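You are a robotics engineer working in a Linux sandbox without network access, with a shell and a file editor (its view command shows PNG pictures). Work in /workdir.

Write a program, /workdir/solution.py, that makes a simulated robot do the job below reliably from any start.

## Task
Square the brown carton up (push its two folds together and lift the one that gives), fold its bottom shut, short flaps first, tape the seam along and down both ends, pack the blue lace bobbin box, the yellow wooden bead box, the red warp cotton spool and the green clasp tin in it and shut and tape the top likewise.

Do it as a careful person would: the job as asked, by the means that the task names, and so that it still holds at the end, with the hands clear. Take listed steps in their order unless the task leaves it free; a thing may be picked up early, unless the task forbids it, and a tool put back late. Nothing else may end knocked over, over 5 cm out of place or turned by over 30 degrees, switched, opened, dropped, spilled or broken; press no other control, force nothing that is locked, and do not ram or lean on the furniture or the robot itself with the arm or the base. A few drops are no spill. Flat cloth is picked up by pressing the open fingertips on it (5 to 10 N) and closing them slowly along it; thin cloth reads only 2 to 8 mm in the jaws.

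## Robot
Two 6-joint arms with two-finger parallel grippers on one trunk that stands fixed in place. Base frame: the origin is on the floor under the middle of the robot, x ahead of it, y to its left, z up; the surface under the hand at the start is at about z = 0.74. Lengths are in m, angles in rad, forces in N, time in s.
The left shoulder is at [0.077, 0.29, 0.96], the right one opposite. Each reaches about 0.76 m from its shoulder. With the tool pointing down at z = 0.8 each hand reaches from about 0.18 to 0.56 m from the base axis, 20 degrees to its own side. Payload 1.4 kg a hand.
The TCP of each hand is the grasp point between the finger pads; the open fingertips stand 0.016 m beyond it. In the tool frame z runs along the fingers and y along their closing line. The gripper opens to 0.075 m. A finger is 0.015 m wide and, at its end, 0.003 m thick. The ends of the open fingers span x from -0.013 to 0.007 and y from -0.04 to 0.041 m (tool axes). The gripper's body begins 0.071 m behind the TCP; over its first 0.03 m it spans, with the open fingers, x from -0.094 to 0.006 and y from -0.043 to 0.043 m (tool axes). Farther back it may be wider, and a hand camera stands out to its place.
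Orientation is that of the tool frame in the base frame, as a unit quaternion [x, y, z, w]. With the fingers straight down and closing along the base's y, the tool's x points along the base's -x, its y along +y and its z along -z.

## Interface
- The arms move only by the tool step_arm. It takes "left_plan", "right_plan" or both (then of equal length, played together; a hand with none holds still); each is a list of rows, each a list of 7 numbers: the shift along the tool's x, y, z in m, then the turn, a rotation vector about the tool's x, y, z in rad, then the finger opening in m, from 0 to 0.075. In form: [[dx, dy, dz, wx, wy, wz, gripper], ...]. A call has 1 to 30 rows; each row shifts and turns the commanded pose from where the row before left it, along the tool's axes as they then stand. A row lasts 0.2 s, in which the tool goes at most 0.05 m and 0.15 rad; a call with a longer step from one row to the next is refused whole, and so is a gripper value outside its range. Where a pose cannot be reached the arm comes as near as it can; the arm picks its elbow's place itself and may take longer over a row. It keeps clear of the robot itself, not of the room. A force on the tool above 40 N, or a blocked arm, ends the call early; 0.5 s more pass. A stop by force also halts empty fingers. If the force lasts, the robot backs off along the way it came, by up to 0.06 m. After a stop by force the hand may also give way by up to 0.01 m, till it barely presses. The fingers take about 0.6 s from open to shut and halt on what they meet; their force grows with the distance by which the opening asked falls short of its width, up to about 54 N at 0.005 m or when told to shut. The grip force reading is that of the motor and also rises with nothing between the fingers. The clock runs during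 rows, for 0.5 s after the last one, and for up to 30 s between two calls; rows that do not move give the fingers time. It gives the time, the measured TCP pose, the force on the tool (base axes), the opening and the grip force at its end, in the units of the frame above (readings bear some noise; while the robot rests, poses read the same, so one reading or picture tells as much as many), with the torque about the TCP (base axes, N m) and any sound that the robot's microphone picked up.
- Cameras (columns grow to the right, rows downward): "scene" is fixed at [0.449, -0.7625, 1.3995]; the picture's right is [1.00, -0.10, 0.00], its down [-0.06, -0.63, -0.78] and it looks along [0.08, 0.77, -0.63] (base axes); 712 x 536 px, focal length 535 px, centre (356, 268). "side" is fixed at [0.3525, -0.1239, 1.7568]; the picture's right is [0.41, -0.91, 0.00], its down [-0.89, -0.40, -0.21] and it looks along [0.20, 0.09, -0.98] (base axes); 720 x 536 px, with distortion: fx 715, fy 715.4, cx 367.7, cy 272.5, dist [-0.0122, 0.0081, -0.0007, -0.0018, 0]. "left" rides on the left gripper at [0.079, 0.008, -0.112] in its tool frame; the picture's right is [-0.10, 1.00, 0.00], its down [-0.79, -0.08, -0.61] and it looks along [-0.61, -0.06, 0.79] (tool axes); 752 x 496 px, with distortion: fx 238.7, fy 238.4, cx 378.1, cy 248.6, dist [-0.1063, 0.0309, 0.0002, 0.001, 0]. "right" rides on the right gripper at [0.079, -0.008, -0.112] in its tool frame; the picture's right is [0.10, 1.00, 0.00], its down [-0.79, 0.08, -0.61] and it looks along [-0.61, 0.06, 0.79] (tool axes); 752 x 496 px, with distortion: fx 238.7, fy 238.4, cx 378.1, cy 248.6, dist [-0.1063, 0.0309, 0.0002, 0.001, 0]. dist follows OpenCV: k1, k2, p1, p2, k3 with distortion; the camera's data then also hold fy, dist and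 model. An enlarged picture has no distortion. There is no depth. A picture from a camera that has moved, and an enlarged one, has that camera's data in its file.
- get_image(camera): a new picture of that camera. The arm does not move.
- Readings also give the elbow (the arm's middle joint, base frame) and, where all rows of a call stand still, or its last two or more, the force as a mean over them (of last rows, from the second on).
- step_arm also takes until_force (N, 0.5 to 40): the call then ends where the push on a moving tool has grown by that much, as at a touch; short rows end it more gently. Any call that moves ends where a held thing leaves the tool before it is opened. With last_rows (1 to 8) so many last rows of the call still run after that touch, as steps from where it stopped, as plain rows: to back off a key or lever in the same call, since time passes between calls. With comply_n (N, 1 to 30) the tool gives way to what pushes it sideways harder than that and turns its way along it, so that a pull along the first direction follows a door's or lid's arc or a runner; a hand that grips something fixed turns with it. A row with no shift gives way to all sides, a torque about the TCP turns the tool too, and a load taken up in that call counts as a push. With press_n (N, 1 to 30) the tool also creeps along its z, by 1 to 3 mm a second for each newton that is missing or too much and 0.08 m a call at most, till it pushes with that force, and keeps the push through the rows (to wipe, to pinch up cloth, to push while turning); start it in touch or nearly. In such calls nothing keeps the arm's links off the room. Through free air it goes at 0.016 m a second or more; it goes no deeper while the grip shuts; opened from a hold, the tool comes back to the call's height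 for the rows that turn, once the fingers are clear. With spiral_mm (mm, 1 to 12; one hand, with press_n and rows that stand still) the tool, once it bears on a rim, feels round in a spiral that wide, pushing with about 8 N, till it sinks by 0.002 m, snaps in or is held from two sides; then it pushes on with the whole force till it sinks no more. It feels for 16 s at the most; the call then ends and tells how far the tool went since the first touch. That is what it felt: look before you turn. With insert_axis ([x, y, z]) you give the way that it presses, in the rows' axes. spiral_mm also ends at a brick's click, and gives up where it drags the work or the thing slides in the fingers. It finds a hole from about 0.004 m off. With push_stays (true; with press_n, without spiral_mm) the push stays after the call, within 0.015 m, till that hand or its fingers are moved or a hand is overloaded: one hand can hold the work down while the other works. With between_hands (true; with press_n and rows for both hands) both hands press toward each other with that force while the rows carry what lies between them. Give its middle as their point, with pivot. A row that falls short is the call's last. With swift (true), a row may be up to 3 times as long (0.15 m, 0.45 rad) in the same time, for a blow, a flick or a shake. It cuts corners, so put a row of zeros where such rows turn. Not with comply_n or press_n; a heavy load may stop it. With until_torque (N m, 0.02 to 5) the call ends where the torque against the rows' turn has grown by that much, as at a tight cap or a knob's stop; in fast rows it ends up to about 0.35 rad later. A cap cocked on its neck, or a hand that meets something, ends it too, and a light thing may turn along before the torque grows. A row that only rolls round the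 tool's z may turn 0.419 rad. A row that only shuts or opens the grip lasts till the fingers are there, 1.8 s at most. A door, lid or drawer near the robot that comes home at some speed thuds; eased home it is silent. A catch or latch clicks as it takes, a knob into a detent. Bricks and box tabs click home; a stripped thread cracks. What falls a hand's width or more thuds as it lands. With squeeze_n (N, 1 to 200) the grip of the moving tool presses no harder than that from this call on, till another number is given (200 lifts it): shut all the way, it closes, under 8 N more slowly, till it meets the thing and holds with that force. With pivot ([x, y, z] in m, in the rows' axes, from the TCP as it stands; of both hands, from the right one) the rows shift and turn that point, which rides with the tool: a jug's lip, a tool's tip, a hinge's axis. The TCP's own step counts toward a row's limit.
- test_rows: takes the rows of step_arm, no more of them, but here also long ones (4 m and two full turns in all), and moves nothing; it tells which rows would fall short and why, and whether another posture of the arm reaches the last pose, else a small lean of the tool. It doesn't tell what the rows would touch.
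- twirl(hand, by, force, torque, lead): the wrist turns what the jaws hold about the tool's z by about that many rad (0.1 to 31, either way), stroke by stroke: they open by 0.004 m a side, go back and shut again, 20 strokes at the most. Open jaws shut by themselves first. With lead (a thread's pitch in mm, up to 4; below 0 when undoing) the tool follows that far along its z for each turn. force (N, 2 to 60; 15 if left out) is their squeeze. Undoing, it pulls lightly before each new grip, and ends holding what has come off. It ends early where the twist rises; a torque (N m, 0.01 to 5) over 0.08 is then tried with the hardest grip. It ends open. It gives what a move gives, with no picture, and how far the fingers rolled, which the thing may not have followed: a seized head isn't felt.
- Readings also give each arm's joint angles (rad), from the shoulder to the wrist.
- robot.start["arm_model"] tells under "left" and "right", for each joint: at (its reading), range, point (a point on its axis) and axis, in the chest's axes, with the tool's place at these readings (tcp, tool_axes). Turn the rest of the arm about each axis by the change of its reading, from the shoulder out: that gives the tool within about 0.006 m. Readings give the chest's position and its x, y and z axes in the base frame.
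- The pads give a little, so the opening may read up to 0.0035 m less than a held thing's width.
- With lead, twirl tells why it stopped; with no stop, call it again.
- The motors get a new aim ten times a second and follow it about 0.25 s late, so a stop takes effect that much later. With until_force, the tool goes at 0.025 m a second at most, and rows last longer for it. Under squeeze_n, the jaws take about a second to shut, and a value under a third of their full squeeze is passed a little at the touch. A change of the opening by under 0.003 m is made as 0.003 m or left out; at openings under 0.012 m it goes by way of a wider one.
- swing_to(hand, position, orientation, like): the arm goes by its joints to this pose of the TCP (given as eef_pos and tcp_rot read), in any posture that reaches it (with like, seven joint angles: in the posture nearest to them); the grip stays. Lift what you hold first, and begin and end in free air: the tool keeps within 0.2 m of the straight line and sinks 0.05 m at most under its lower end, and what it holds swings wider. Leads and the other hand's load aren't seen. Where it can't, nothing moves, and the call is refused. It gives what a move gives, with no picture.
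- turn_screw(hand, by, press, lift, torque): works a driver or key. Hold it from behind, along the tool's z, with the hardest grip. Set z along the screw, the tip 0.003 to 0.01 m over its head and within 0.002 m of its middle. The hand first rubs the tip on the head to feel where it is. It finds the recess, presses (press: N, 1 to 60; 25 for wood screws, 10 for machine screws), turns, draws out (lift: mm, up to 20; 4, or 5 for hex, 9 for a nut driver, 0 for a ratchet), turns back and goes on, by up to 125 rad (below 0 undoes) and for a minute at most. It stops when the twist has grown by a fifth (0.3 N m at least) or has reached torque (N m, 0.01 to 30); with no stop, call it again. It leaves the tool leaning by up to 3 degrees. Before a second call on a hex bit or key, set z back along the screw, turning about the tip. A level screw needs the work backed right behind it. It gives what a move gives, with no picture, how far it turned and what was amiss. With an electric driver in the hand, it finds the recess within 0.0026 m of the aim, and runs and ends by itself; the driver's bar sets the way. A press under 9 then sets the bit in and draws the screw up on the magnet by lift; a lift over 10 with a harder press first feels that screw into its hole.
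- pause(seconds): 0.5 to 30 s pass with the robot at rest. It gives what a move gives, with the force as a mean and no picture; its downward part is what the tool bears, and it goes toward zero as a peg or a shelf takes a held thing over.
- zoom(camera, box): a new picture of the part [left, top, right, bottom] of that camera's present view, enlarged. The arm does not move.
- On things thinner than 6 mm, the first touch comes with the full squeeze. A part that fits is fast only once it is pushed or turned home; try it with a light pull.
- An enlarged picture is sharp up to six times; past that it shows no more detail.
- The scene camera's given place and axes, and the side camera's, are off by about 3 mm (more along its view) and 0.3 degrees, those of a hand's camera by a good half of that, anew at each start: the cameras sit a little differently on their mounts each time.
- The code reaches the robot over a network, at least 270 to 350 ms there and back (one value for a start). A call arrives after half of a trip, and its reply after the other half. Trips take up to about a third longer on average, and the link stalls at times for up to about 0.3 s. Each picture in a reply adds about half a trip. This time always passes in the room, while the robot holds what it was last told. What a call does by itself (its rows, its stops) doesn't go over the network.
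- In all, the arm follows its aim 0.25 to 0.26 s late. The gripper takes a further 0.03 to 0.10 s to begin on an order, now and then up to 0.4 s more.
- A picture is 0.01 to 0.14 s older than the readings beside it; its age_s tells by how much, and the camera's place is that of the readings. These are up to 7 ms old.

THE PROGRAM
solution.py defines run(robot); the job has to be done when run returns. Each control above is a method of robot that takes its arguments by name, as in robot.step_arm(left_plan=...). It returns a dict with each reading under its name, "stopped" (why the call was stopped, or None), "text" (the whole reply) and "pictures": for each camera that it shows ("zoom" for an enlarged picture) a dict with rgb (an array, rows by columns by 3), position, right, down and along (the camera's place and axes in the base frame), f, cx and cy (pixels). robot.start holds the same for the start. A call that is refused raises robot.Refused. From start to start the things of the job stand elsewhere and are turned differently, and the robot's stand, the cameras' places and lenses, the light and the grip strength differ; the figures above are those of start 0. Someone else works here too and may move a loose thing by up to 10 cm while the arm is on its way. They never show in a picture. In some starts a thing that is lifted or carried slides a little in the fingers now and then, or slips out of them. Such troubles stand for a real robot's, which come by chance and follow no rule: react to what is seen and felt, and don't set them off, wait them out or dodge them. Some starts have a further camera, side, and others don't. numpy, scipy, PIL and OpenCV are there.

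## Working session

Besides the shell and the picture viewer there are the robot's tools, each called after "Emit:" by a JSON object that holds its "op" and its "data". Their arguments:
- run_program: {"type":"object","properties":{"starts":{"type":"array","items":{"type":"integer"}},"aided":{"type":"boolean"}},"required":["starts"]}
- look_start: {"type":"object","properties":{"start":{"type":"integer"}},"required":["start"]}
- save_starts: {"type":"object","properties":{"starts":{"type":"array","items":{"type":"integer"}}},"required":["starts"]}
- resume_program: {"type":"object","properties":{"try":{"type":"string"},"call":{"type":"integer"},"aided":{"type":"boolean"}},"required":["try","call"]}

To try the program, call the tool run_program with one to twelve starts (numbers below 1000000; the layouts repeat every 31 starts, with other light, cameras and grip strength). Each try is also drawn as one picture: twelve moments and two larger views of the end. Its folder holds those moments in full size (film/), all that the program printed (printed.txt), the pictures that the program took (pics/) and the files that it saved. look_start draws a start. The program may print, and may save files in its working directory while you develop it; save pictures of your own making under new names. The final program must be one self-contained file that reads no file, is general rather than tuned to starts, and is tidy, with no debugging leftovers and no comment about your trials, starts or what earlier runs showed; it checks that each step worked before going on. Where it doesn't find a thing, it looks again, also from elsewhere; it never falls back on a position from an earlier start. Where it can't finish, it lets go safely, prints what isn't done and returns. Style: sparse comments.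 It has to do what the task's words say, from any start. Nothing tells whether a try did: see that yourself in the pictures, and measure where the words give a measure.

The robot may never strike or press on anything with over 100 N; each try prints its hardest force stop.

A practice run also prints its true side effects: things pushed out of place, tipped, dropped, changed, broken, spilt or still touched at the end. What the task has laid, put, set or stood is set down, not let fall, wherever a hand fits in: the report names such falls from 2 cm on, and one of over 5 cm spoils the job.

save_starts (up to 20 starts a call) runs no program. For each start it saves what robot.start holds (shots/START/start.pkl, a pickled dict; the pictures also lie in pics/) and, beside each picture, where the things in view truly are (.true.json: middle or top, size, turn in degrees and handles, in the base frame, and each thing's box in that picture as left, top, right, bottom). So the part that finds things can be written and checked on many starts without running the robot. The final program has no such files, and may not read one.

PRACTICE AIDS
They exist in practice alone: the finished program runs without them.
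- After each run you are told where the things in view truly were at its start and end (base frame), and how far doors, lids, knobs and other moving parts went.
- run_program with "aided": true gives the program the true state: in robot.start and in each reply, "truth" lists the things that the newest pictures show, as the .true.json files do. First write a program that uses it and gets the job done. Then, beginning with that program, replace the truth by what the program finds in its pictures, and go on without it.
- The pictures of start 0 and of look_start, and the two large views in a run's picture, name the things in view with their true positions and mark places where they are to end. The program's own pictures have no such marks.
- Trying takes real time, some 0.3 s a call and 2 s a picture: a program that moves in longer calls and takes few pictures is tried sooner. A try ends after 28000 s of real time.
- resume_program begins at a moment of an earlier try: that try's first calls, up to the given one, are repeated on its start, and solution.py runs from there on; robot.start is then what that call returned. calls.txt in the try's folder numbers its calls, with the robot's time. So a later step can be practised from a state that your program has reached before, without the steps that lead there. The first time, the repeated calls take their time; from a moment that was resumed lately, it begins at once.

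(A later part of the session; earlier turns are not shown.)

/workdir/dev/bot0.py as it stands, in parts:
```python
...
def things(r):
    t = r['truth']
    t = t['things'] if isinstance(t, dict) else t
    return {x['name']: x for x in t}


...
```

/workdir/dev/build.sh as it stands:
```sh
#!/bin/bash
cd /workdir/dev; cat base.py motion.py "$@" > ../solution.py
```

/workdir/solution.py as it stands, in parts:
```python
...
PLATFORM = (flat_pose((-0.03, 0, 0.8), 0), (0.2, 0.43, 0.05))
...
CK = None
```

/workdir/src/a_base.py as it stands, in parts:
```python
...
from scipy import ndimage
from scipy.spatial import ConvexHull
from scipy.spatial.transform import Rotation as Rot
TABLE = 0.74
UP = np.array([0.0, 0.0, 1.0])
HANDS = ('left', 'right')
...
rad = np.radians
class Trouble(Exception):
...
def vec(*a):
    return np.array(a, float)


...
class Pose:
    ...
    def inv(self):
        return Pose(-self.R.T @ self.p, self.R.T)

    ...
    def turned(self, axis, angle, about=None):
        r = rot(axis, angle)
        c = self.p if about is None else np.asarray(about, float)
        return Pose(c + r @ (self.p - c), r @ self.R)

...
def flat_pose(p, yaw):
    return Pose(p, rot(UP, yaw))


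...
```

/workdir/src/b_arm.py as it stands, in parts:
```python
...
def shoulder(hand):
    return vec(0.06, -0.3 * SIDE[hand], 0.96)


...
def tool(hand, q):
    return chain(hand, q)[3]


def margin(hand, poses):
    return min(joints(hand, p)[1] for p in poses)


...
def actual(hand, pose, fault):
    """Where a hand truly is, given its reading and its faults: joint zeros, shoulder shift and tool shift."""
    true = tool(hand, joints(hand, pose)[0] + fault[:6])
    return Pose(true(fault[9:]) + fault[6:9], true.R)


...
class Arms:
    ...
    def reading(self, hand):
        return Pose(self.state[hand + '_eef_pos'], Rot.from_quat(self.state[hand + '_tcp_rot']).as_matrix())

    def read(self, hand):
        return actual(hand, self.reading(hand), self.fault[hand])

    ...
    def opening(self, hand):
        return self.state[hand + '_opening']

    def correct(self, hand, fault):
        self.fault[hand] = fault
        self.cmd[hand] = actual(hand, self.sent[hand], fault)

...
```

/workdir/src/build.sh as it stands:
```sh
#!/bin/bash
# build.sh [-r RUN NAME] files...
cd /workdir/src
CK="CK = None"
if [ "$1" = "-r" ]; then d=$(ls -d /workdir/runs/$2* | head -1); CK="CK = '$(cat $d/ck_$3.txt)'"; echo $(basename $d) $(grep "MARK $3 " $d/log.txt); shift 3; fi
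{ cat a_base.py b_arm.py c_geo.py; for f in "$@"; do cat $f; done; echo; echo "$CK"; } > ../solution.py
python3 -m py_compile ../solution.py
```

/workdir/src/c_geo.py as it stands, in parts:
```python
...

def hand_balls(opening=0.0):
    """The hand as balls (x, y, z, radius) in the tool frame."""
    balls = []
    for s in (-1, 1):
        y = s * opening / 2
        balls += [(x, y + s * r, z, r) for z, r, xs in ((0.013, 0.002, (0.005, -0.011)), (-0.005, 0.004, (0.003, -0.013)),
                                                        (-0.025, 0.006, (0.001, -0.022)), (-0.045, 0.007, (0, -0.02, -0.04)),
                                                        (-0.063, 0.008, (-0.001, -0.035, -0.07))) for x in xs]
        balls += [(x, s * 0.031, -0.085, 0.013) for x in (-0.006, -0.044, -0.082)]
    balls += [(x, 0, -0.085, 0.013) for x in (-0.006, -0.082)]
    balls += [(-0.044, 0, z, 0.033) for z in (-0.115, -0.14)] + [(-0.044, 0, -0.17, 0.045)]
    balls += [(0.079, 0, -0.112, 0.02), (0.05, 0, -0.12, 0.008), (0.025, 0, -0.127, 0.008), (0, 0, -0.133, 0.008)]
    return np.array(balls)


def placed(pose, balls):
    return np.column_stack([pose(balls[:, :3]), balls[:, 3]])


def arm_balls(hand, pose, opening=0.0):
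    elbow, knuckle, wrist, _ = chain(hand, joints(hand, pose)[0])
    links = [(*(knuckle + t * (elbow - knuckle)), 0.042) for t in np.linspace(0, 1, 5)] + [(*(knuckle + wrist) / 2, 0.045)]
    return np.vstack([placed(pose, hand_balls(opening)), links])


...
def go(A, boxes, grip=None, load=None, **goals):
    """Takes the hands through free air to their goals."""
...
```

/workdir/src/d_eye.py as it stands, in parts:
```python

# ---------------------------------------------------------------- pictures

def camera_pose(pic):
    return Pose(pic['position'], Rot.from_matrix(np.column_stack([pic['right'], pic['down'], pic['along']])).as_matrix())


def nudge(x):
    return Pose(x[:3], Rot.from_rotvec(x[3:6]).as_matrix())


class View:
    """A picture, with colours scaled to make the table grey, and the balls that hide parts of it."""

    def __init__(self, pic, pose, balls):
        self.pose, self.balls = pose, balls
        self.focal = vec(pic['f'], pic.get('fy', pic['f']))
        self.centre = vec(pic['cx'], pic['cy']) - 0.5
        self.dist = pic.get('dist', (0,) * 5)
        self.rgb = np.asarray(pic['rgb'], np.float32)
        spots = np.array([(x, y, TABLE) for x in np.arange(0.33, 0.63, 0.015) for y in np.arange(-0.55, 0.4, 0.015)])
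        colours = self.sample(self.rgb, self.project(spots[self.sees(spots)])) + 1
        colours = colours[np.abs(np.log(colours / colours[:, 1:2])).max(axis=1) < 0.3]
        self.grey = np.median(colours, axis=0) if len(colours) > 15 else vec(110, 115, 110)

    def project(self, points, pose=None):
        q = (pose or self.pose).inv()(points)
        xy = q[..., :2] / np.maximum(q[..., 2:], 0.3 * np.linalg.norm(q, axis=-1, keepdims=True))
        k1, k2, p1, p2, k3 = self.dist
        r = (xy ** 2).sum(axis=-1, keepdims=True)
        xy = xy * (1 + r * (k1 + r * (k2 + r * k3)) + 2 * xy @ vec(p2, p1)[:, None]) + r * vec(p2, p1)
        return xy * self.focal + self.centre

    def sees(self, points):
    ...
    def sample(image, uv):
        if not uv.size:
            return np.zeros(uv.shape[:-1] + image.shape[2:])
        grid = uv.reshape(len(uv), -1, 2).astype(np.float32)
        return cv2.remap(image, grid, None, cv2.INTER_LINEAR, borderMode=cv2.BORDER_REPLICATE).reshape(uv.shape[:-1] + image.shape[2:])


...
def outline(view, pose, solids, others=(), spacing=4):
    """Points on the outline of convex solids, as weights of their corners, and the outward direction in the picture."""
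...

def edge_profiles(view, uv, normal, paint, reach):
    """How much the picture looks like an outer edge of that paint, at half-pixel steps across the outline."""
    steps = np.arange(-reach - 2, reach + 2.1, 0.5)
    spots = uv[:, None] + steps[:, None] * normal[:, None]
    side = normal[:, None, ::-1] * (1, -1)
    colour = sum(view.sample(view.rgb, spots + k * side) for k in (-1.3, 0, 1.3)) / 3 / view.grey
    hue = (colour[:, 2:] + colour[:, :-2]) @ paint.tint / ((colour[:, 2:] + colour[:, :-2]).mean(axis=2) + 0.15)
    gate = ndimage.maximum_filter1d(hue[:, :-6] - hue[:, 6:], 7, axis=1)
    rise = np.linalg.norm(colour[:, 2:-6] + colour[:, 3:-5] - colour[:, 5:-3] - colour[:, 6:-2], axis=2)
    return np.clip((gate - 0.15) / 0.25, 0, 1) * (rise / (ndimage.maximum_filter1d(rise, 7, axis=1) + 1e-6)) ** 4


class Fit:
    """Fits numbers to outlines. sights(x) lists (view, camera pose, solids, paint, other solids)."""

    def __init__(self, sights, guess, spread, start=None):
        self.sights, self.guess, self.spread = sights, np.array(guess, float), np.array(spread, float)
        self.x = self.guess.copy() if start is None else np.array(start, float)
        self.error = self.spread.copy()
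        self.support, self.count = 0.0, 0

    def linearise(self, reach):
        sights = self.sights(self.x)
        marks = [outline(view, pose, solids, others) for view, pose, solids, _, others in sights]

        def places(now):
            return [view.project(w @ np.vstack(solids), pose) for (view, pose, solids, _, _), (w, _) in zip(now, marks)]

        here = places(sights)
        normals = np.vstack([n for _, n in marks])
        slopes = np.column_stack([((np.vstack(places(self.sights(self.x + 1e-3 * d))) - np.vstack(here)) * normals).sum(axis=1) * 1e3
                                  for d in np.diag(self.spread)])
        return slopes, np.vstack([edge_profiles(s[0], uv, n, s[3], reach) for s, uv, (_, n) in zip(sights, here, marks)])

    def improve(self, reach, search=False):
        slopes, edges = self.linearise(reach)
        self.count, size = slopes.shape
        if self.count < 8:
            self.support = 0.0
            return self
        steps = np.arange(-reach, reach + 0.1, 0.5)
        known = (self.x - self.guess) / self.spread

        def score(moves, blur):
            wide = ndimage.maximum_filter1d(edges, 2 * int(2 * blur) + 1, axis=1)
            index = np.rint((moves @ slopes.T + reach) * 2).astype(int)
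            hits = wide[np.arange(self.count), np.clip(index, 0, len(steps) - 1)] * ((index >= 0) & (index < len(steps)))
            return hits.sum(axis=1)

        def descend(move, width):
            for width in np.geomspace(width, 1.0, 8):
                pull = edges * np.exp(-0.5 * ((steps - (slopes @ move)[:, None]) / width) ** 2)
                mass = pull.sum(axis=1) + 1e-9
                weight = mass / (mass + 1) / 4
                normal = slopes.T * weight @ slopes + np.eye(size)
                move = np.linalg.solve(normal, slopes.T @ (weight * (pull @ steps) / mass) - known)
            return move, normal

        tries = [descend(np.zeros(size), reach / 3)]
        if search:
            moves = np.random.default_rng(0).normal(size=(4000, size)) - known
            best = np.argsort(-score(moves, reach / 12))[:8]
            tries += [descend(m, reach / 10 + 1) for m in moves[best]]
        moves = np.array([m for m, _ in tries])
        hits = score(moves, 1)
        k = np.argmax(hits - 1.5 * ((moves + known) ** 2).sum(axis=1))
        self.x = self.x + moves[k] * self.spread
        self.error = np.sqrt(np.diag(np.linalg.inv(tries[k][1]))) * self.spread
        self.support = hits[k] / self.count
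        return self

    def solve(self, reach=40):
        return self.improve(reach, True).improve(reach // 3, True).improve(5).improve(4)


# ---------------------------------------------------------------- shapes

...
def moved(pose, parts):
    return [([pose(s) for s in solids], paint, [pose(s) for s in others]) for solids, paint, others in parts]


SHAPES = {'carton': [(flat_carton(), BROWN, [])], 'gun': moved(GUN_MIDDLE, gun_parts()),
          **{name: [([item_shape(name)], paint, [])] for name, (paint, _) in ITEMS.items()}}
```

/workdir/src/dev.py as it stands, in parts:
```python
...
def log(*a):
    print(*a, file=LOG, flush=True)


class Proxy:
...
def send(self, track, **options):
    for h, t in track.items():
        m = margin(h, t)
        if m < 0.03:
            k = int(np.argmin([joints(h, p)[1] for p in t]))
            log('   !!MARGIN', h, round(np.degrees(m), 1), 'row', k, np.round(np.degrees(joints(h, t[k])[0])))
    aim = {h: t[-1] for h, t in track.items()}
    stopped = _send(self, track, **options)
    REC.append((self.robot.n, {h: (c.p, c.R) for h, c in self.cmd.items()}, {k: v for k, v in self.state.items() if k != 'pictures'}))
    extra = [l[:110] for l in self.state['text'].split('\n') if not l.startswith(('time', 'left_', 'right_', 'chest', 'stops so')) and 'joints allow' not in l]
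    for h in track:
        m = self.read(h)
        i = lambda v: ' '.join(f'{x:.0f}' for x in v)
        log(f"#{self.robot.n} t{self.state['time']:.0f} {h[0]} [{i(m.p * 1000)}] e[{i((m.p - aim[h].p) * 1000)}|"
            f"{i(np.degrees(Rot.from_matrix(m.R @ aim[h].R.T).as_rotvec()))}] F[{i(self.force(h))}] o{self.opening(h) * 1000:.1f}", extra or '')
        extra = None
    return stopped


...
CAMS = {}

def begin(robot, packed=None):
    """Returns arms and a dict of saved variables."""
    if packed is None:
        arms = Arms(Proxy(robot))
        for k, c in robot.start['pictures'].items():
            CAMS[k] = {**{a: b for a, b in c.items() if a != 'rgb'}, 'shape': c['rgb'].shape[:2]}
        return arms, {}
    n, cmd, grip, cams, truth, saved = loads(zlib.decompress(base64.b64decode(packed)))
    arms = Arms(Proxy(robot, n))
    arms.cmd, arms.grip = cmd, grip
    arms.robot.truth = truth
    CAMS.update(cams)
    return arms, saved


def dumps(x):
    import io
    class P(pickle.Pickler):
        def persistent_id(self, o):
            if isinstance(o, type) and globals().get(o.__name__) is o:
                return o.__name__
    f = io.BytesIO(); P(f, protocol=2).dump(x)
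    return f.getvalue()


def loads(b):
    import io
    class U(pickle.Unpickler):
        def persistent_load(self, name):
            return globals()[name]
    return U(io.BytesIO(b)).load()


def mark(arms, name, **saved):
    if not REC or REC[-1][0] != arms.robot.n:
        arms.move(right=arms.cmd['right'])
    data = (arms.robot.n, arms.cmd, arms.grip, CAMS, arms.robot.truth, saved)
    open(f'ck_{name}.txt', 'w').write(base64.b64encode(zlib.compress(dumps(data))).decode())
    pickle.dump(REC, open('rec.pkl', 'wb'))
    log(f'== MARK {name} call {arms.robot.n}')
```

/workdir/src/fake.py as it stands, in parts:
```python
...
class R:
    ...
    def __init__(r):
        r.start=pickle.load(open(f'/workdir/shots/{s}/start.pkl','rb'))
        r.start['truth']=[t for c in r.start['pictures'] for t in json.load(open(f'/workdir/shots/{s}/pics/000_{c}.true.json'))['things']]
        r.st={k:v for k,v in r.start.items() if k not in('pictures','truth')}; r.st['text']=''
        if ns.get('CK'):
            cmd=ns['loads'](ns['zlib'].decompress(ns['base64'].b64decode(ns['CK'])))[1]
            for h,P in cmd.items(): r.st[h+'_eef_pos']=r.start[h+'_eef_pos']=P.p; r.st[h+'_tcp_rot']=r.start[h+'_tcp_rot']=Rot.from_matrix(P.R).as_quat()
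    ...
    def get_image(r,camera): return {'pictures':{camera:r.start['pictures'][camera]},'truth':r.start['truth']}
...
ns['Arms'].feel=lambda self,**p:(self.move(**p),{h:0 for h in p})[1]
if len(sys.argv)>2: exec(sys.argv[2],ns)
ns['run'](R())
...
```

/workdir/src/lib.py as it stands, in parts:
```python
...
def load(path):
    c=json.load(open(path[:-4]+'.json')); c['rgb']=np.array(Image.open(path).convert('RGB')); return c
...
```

```bash
cd /workdir/src; python3 - <<'E'
s=open('d_eye.py').read()
a=s.index('class Fit:'); b=s.index('# ---------------------------------------------------------------- shapes')
s=s[:a]+'''class Fit:
    """Fits numbers, and a little slack in each camera's place, to outlines in pictures.

    shapes(x) lists (solids, paint, other solids); place(x, view) is that view's camera pose."""

    def __init__(self, views, shapes, guess, spread, place=lambda x, view: view.pose):
        self.views, self.shapes, self.place, self.size = views, shapes, place, len(guess)
        self.guess = np.concatenate([guess, np.zeros(6 * len(views))])
        self.spread = np.concatenate([spread] + [v.slack for v in views])
        self.all = self.guess.copy()
        self.error = np.array(spread, float)
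        self.hits = self.counts = np.zeros((len(views), 1))

    @property
    def x(self):
        return self.all[:self.size]

    @property
    def support(self):
        return self.hits.sum() / (self.counts.sum() + 10)

    def slack(self, k):
        return self.all[self.size + 6 * k:self.size + 6 * k + 6]

    def camera(self, k, x=None):
        return self.place(self.x if x is None else x, self.views[k]) * nudge(self.slack(k))

    def linearise(self, reach):
        tried = [self.x] + list(self.x + 1e-3 * np.diag(self.spread[:self.size]))
        shapes = [self.shapes(x) for x in tried]
        corners = [np.vstack([s for solids, _, _ in parts for s in solids]) for parts in shapes]
        slopes, edges, owners = [], [], []
        for k, view in enumerate(self.views):
            pose = self.camera(k)
            marks = [outline(view, pose, solids, others) for solids, _, others in shapes[0]]
            weights, normals = block_diag(*[w for w, _ in marks]), np.vstack([n for _, n in marks])
            part = np.repeat(np.arange(len(marks)), [len(n) for _, n in marks])
            points = weights @ corners[0]
            uv = view.project(points, pose)
            shifted = [view.project(weights @ c, self.camera(k, x)) for c, x in zip(corners[1:], tried[1:])]
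            shifted += [view.project(points, pose * nudge(1e-3 * d)) for d in np.diag(view.slack)]
            slope = np.zeros((len(uv), len(self.all)))
            slope[:, np.r_[:self.size, self.size + 6 * k:self.size + 6 * k + 6]] = ((np.array(shifted) - uv) * normals).sum(axis=2).T * 1e3
            slopes.append(slope)
            edges += [edge_profiles(view, uv[part == i], normals[part == i], paint, reach) for i, (_, paint, _) in enumerate(shapes[0])]
            owners.append(part + k * len(marks))
        return np.vstack(slopes), np.vstack(edges), np.concatenate(owners), len(shapes[0])

    def improve(self, reach, search=False):
        slopes, edges, owners, parts = self.linearise(reach)
        count, size = slopes.shape
        steps = np.arange(-reach, reach + 0.1, 0.5)
        known = (self.all - self.guess) / self.spread

        def struck_edges(moves, blur):
            wide = ndimage.maximum_filter1d(edges, 2 * int(2 * blur) + 1, axis=1)
            index = np.rint((moves @ slopes.T + reach) * 2).astype(int)
            return wide[np.arange(count), np.clip(index, 0, len(steps) - 1)] * ((index >= 0) & (index < len(steps)))

        def descend(move, widest):
            for width in np.geomspace(widest, 1.0, 8):
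                pull = edges * np.exp(-0.5 * ((steps - (slopes @ move)[:, None]) / width) ** 2)
                mass = pull.sum(axis=1) + 1e-9
                weight = mass / (mass + 1) / (3 + width ** 2)
                normal = slopes.T * weight @ slopes + np.eye(size)
                move = np.linalg.solve(normal, slopes.T @ (weight * (pull @ steps) / mass) - known)
            return move, normal

        tries = [descend(np.zeros(size), reach / 3)]
        if search and count:
            moves = np.zeros((3000, size))
            moves[:, :self.size] = np.random.default_rng(0).normal(size=(3000, self.size)) - known[:self.size]
            best = np.argsort(-struck_edges(moves, reach / 10).sum(axis=1))[:6]
            tries += [descend(m, reach / 8 + 1) for m in moves[best]]
        moves = np.array([m for m, _ in tries])
        hits = struck_edges(moves, 1)
        k = np.argmax(hits.sum(axis=1) - 1.5 * ((moves + known) ** 2).sum(axis=1))
        self.all = self.all + moves[k] * self.spread
        self.error = (np.sqrt(np.diag(np.linalg.inv(tries[k][1]))) * self.spread)[:self.size]
        self.hits, self.counts = [np.bincount(owners, w, len(self.views) * parts).reshape(-1, parts) for w in (hits[k], None)]
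        return self

    def solve(self, reach=30):
        return self.improve(reach, True).improve(max(reach // 3, 6), True).improve(5)


'''+s[b:]
s=s.replace('''    def __init__(self, pic, pose, balls):
        self.pose, self.balls = pose, balls
''','''    def __init__(self, pic, pose, balls, name='', slack=(0.002, 0.007)):
        self.pose, self.balls, self.name, self.slack = pose, balls, name, np.repeat(slack, 3)
''')
s=s.replace("def edge_profiles(view, uv, normal, paint, reach):\n    \"\"\"How much the picture looks like an outer edge of that paint, at half-pixel steps across the outline.\"\"\"\n","def edge_profiles(view, uv, normal, paint, reach):\n    \"\"\"How much the picture looks like an outer edge of that paint, at half-pixel steps across the outline.\"\"\"\n")
open('d_eye.py','w').write(s)
s=open('a_base.py').read()
s=s.replace("from scipy.spatial import ConvexHull","from scipy.linalg import block_diag\nfrom scipy.spatial import ConvexHull")
open('a_base.py','w').write(s)
s=open('c_geo.py').read()
s=s.replace('''    return np.vstack([placed(pose, hand_balls(opening)), links])
''','''    links += [(*(elbow + t * (shoulder(hand) - elbow)), 0.045) for t in (0.2, 0.4, 0.6, 0.8, 1)]
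    return np.vstack([placed(pose, hand_balls(opening)), links])
''')
open('c_geo.py','w').write(s)
E
cat > e_find.py <<'E'


# ---------------------------------------------------------------- finding things

CELL = 0.005
GRID = np.stack(np.meshgrid(np.arange(0.1, 0.95, CELL), np.arange(-0.8, 0.6, CELL), indexing='ij'), axis=-1)
FAULT_SPREAD = vec(0.008, 0.015, 0.02, 0.035, 0.025, 0.045, 0.008, 0.008, 0.008, 0.004, 0.004, 0.004)
SURVEY = {'left': rad([(26, 8, 94, 62, 86, -51), (-1, 10, 109, 44, 54, -87), (81, 9, 134, 36, 145, -93),
                       (75, -1, 140, 13, 136, -83), (-8, -23, 147, 44, 40, 87), (37, 27, 86, 54, 90, 40)]),
          'right': rad([(18, 10, 100, 59, 94, -33), (7, 5, 124, 33, 77, -85), (62, -29, 147, 58, 139, -102),
                        (40, -7, 114, 61, 130, 14), (-15, 31, 88, 76, 52, 93), (-30, -2, 151, 8, 39, 96)])}


def on_table(x):
    return flat_pose((x[0], x[1], TABLE), x[2])


def numbers(pose):
    return vec(pose.p[0], pose.p[1], pose.yaw)


class Plan:
    """The table from above, put together from several views."""

    def __init__(self, views, height=0.02):
        points = np.dstack([GRID, np.full(GRID.shape[:2], TABLE + height)])
        self.colours = [v.sample(v.rgb, v.project(points)) / v.grey for v in views]
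        self.weights = [v.sees(points.reshape(-1, 3)).reshape(GRID.shape[:2]) * v.focal[0] ** 2 * max(v.pose.p[2] - TABLE - height, 0)
                        / np.linalg.norm(points - v.pose.p, axis=2) ** 3 for v in views]
        self.known = sum(self.weights) > 0

    def share(self, test):
        return (sum(w * test(c) for c, w in zip(self.colours, self.weights)) / (sum(self.weights) + 1e-9)).astype(np.float32)

    def spots(self, name, many=3):
        """The likeliest places of a thing, best first."""
        shares = [self.share(paint.covers) for _, paint, _ in SHAPES[name]]
        span = int(max(np.linalg.norm(s[:, :2], axis=1).max() for solids, _, _ in SHAPES[name] for s in solids) / CELL) + 6
        yaws = np.arange(0, 2 * np.pi if name == 'gun' else np.pi, rad(6 if name in ('gun', 'carton') else 18))
        scores = np.zeros((len(yaws), *GRID.shape[:2]))
        for score, yaw in zip(scores, yaws):
            for share, (solids, _, _) in zip(shares, SHAPES[name]):
                inside = np.zeros((2 * span + 1,) * 2, np.uint8)
                corners = flat_pose((0, 0, 0), yaw)(np.vstack(solids))[:, 1::-1] / CELL + span
                cv2.fillConvexPoly(inside, cv2.convexHull(np.rint(corners).astype(np.int32)), 1)
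                around = cv2.dilate(inside, np.ones((11, 11))) - inside
                score += cv2.filter2D(share, -1, inside / inside.sum() - around / around.sum(), borderType=cv2.BORDER_CONSTANT)
        best = scores.max(axis=0)
        peaks = np.argwhere((best == ndimage.maximum_filter(best, 15)) & (best > 0.04))
        peaks = sorted(map(tuple, peaks), key=lambda p: -best[p])[:many]
        return [on_table((*GRID[p], yaws[scores[:, p[0], p[1]].argmax()])) for p in peaks]


def slots_side(views, pose):
    """The flat carton's pose, turned so that the slots of its upper layer lie on its left half."""
    def darkness(y):
        total = 0
        for v in views:
            line = pose([(x, y, 0.01) for x in (-0.11, -0.09, -0.07, 0.07, 0.09, 0.11)])
            across = line[v.sees(line)][:, None] + np.arange(-0.012, 0.0121, 0.001)[:, None] * pose.R[:, 1]
            light = v.sample(v.rgb, v.project(across))[..., 0]
            total += (1 - light.min(axis=1) / (np.median(light, axis=1) + 1)).sum()
        return total
    return pose if darkness(0.03) > darkness(-0.03) else pose.turned(UP, np.pi)


def locate(views, parts, guess, spread=(0.015, 0.15), reach=24):
    fit = Fit(views, lambda x: moved(flat_pose((x[0], x[1], guess.p[2]), x[2]), parts), numbers(guess), np.repeat(spread, (2, 1))).solve(reach)
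    return flat_pose((*fit.x[:2], guess.p[2]), fit.x[2]), fit


def find(views, name, plan=None):
    """The thing's pose on the table, or None."""
    plan = plan or Plan(views)
    best, most = None, 0.4
    for guess in plan.spots(name):
        pose, fit = locate(views, SHAPES[name], guess, (0.012, 0.2))
        if name == 'carton':
            pose, fit = locate(views, SHAPES[name], slots_side(views, pose), (0.005, 0.03), 8)
        log('   find', name, numbers(pose), round(fit.support, 2), int(fit.hits.sum()))
        if fit.support > most and fit.hits.sum() > 15:
            best, most = pose, fit.support
        if most > 0.6:
            break
    return best


class Robot(Arms):
    """The arms and the cameras, and where the things are."""

    def __init__(self, robot):
        super().__init__(robot)
        pictures = robot.start['pictures']
        self.mount = {h: self.reading(h).inv() * camera_pose(pictures[h]) for h in HANDS}
        self.fixed = {c: (camera_pose(p), (0.003, 0.005)) for c, p in pictures.items() if c not in HANDS}
        self.things = {}
        self.load = {h: np.zeros((0, 4)) for h in HANDS}

    def view(self, camera, pic):
        balls = {h: np.vstack([arm_balls(h, self.read(h), self.opening(h)), placed(self.read(h), self.load[h])]) for h in HANDS}
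        if camera in self.fixed:
            pose, slack = self.fixed[camera]
            return View(pic, pose, np.vstack(list(balls.values())) + (0, 0, 0, 0.018), camera, slack)
        pose = self.read(camera) * self.mount[camera]
        own = balls.pop(camera)
        own = own[np.linalg.norm(own[:, :3] - pose.p, axis=1) > own[:, 3] + 0.078] + (0, 0, 0, 0.008)
        view = View(pic, pose, np.vstack([own, balls.popitem()[1] + (0, 0, 0, 0.018)]), camera)
        view.reading = self.reading(camera)
        return view

    def look(self, *cameras):
        return [self.view(c, self.robot.get_image(camera=c)['pictures'][c]) for c in cameras]

    def aim(self, view, fault):
        return actual(view.name, view.reading, fault) * self.mount[view.name]

    def adopt(self, hand, fault, views):
        self.correct(hand, fault)
        for v in views:
            if v.name == hand:
                pose = self.aim(v, fault)
                v.balls, v.pose = placed(pose * v.pose.inv(), v.balls), pose

    def calibrate(self, views):
        """Finds the things, and from their outlines in all views the faults of the arms."""
        carton = Plan(views, 0.01).spots('carton')
        if not carton:
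            raise Trouble('no flat carton is in sight')
        x, spread = numbers(carton[0]), (0.012, 0.012, 0.06)
        for h in 'right', 'left':
            fit = Fit([v for v in views if v.name == h or v.name in self.fixed], lambda x: moved(on_table(x), SHAPES['carton']),
                      np.r_[x, np.zeros(12)], np.r_[spread, FAULT_SPREAD],
                      lambda x, v: self.aim(v, x[3:]) if v.name == h else v.pose).solve(42)
            log('   arm', h, fit.x, fit.support)
            x, spread = fit.x[:3], (0.004, 0.004, 0.015)
            self.adopt(h, fit.x[3:], views)
        plan = Plan(views)
        found = {name: pose for name in SHAPES if (pose := find(views, name, plan))}
        if 'carton' not in found:
            raise Trouble('the flat carton is not seen clearly')
        faults = lambda x, h: x[12:24] if h == 'right' else x[:12]
        fit = Fit(views, lambda x: [p for k, name in enumerate(found) for p in moved(on_table(x[24 + 3 * k:]), SHAPES[name])],
                  np.r_[np.zeros(24), np.ravel([numbers(p) for p in found.values()])],
                  np.r_[FAULT_SPREAD, FAULT_SPREAD, (0.02, 0.02, 0.1) * len(found)],
                  lambda x, v: self.aim(v, faults(x, v.name)) if v.name in HANDS else v.pose)
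        fit.all[:24] = np.r_[self.fault['left'], self.fault['right']]
        fit.improve(12).improve(6).improve(4)
        log('   all', fit.x[:12], fit.x[12:24], round(fit.support, 2), (fit.hits.sum(axis=1) / (fit.counts.sum(axis=1) + 1)).round(2))
        for h in HANDS:
            self.adopt(h, faults(fit.x, h), views)
        for k, v in enumerate(views):
            if v.name in self.fixed:
                self.fixed[v.name] = fit.camera(k), (0.0015, 0.0015)
        self.things.update({name: on_table(fit.x[24 + 3 * k:]) for k, name in enumerate(found)})
        return fit

    def survey(self):
        views = [self.view(c, pic) for c, pic in self.robot.start['pictures'].items()]
        for left, right in zip(SURVEY['left'], SURVEY['right']):
            go(self, [PLATFORM, (flat_pose((0.5, 0, TABLE), 0), (0.5, 0.8, 0.06))], left=tool('left', left), right=tool('right', right))
            views += self.look(*HANDS)
        return views
E
python3 - <<'E'
s=open('/workdir/src/c_geo.py').read()
s=s.replace("def hand_balls(","PLATFORM = flat_pose((-0.03, 0, 0.8), 0), (0.2, 0.43, 0.05)\n\n\ndef hand_balls(",1)
open('/workdir/src/c_geo.py','w').write(s)
s=open('/workdir/src/dev.py').read()
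a=s.index('def begin'); b=s.index('def dumps')
s=s[:a]+'''def begin(robot, packed=None):
    """Returns the robot and a dict of saved variables."""
    if packed is None:
        arms = Robot(Proxy(robot))
        for k, c in robot.start['pictures'].items():
            CAMS[k] = {**{a: b for a, b in c.items() if a != 'rgb'}, 'shape': c['rgb'].shape[:2]}
        return arms, {}
    n, state, cams, truth, saved = loads(zlib.decompress(base64.b64decode(packed)))
    arms = Robot.__new__(Robot)
    arms.__dict__.update(state)
    arms.robot, arms.state = Proxy(robot, n), robot.start
    arms.robot.truth = truth
    CAMS.update(cams)
    return arms, saved


'''+s[b:]
s=s.replace("data = (arms.robot.n, arms.cmd, arms.grip, CAMS,","data = (arms.robot.n, {k: v for k, v in arms.__dict__.items() if k not in ('robot', 'state')}, CAMS,")
s=s.replace("""    aim = {h: t[-1] for h, t in track.items()}""","""    aim = {h: actual(h, t[-1], self.fault[h]) for h, t in track.items()}""")
s=s.replace("""        m = margin(h, t)
        if m < 0.03:""","""        m = margin(h, t)
        if m < 0.026:""")
s+='''
_view = Robot.view
VIEWS = []


def view(self, camera, pic):
    v = _view(self, camera, pic)
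    VIEWS.append((self.robot.n, camera, {k: x for k, x in self.state.items() if k not in ('pictures', 'truth', 'arm_model')},
                  {k: x for k, x in pic.items() if k != 'rgb'}, v.pose.p, v.pose.R, v.balls, dict(self.robot.now)))
    pickle.dump(VIEWS, open('views.pkl', 'wb'))
    return v


Robot.view = view

'''
open('/workdir/src/dev.py','w').write(s)
s=open('/workdir/src/build.sh').read()
s=s.replace("cat a_base.py b_arm.py c_geo.py;","cat [a-w]_*.py;")
open('/workdir/src/build.sh','w').write(s)
s=open('/workdir/src/fake.py').read()
s=s.replace("b64decode(ns['CK'])))[1]","b64decode(ns['CK'])))[1]['sent']")
open('/workdir/src/fake.py','w').write(s)
E
cat > x_t.py <<'E'
def run(robot):
    A, S = begin(robot, CK)
    views = A.survey()
    A.calibrate(views)
    for n, p in A.things.items():
        log(n, numbers(p))
    mark(A, 'cal')
E
sed -i 's/    A.calibrate(views)/    if not FAKE: A.calibrate(views)/' x_t.py; echo "FAKE = False" >> dev.py; sed -i "s/^if len(sys.argv)>2/ns['FAKE']=True\nif len(sys.argv)>2/" fake.py
./build.sh dev.py x_t.py; python3 fake.py 24; grep route /tmp/fake/log.txt
```

```text
== MARK cal call 20
#20 t26 r [354 -289 913] e[-0 0 -0|0 0 0] F[0 -1 -0] o75.0 ['']
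   route left 1 0.03
   route right 1 0.03
   route left 1 0.03
   route right 1 0.019
   route left 1 0.011
   route right 1 0.024
   route left 1 0.011
   route right 1 0.03
   route left 1 0.001
   route right 1 0.03
   route left 1 0.03
   route right 1 0.03
```

```bash
cd /workdir; ls; ls src; wc -l src/*.py; cat src/build.sh; cat last.sh
```

```text
__pycache__
dev
last.sh
pics
runs
shots
solution.py
src
st.py
start0
a_base.py
b_arm.py
build.sh
c_geo.py
d_eye.py
dev.py
e_find.py
fake.py
lib.py
x_box.py
x_clamp.py
x_gun1.py
x_gun2.py
x_long.py
x_pinch.py
x_short.py
x_sq.py
x_sq2.py
x_t.py
  100 src/a_base.py
  209 src/b_arm.py
   94 src/c_geo.py
  256 src/d_eye.py
  142 src/dev.py
  162 src/e_find.py
   34 src/fake.py
   31 src/lib.py
   95 src/x_box.py
   57 src/x_clamp.py
   49 src/x_gun1.py
   37 src/x_gun2.py
   65 src/x_long.py
   95 src/x_pinch.py
   51 src/x_short.py
   58 src/x_sq.py
   63 src/x_sq2.py
    7 src/x_t.py
 1605 total
#!/bin/bash
# build.sh [-r RUN NAME] files...
cd /workdir/src
CK="CK = None"
if [ "$1" = "-r" ]; then d=$(ls -d /workdir/runs/$2* | head -1); CK="CK = '$(cat $d/ck_$3.txt)'"; echo $(basename $d) $(grep "MARK $3 " $d/log.txt); shift 3; fi
{ cat [a-w]_*.py; for f in "$@"; do cat $f; done; echo; echo "$CK"; } > ../solution.py
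python3 -m py_compile ../solution.py
#!/bin/bash
# last.sh cols width [first picture index] : log + montage of the newest run
d=$(ls -d /workdir/runs/* | tail -1); echo $d; cat $d/log.txt | cut -c1-260 | tail -${4:-60}
python3 /workdir/dev/mont.py ${1:-3} ${2:-500} $(ls $d/pics/*.png | grep -v /000_ | tail -${3:-12})
```

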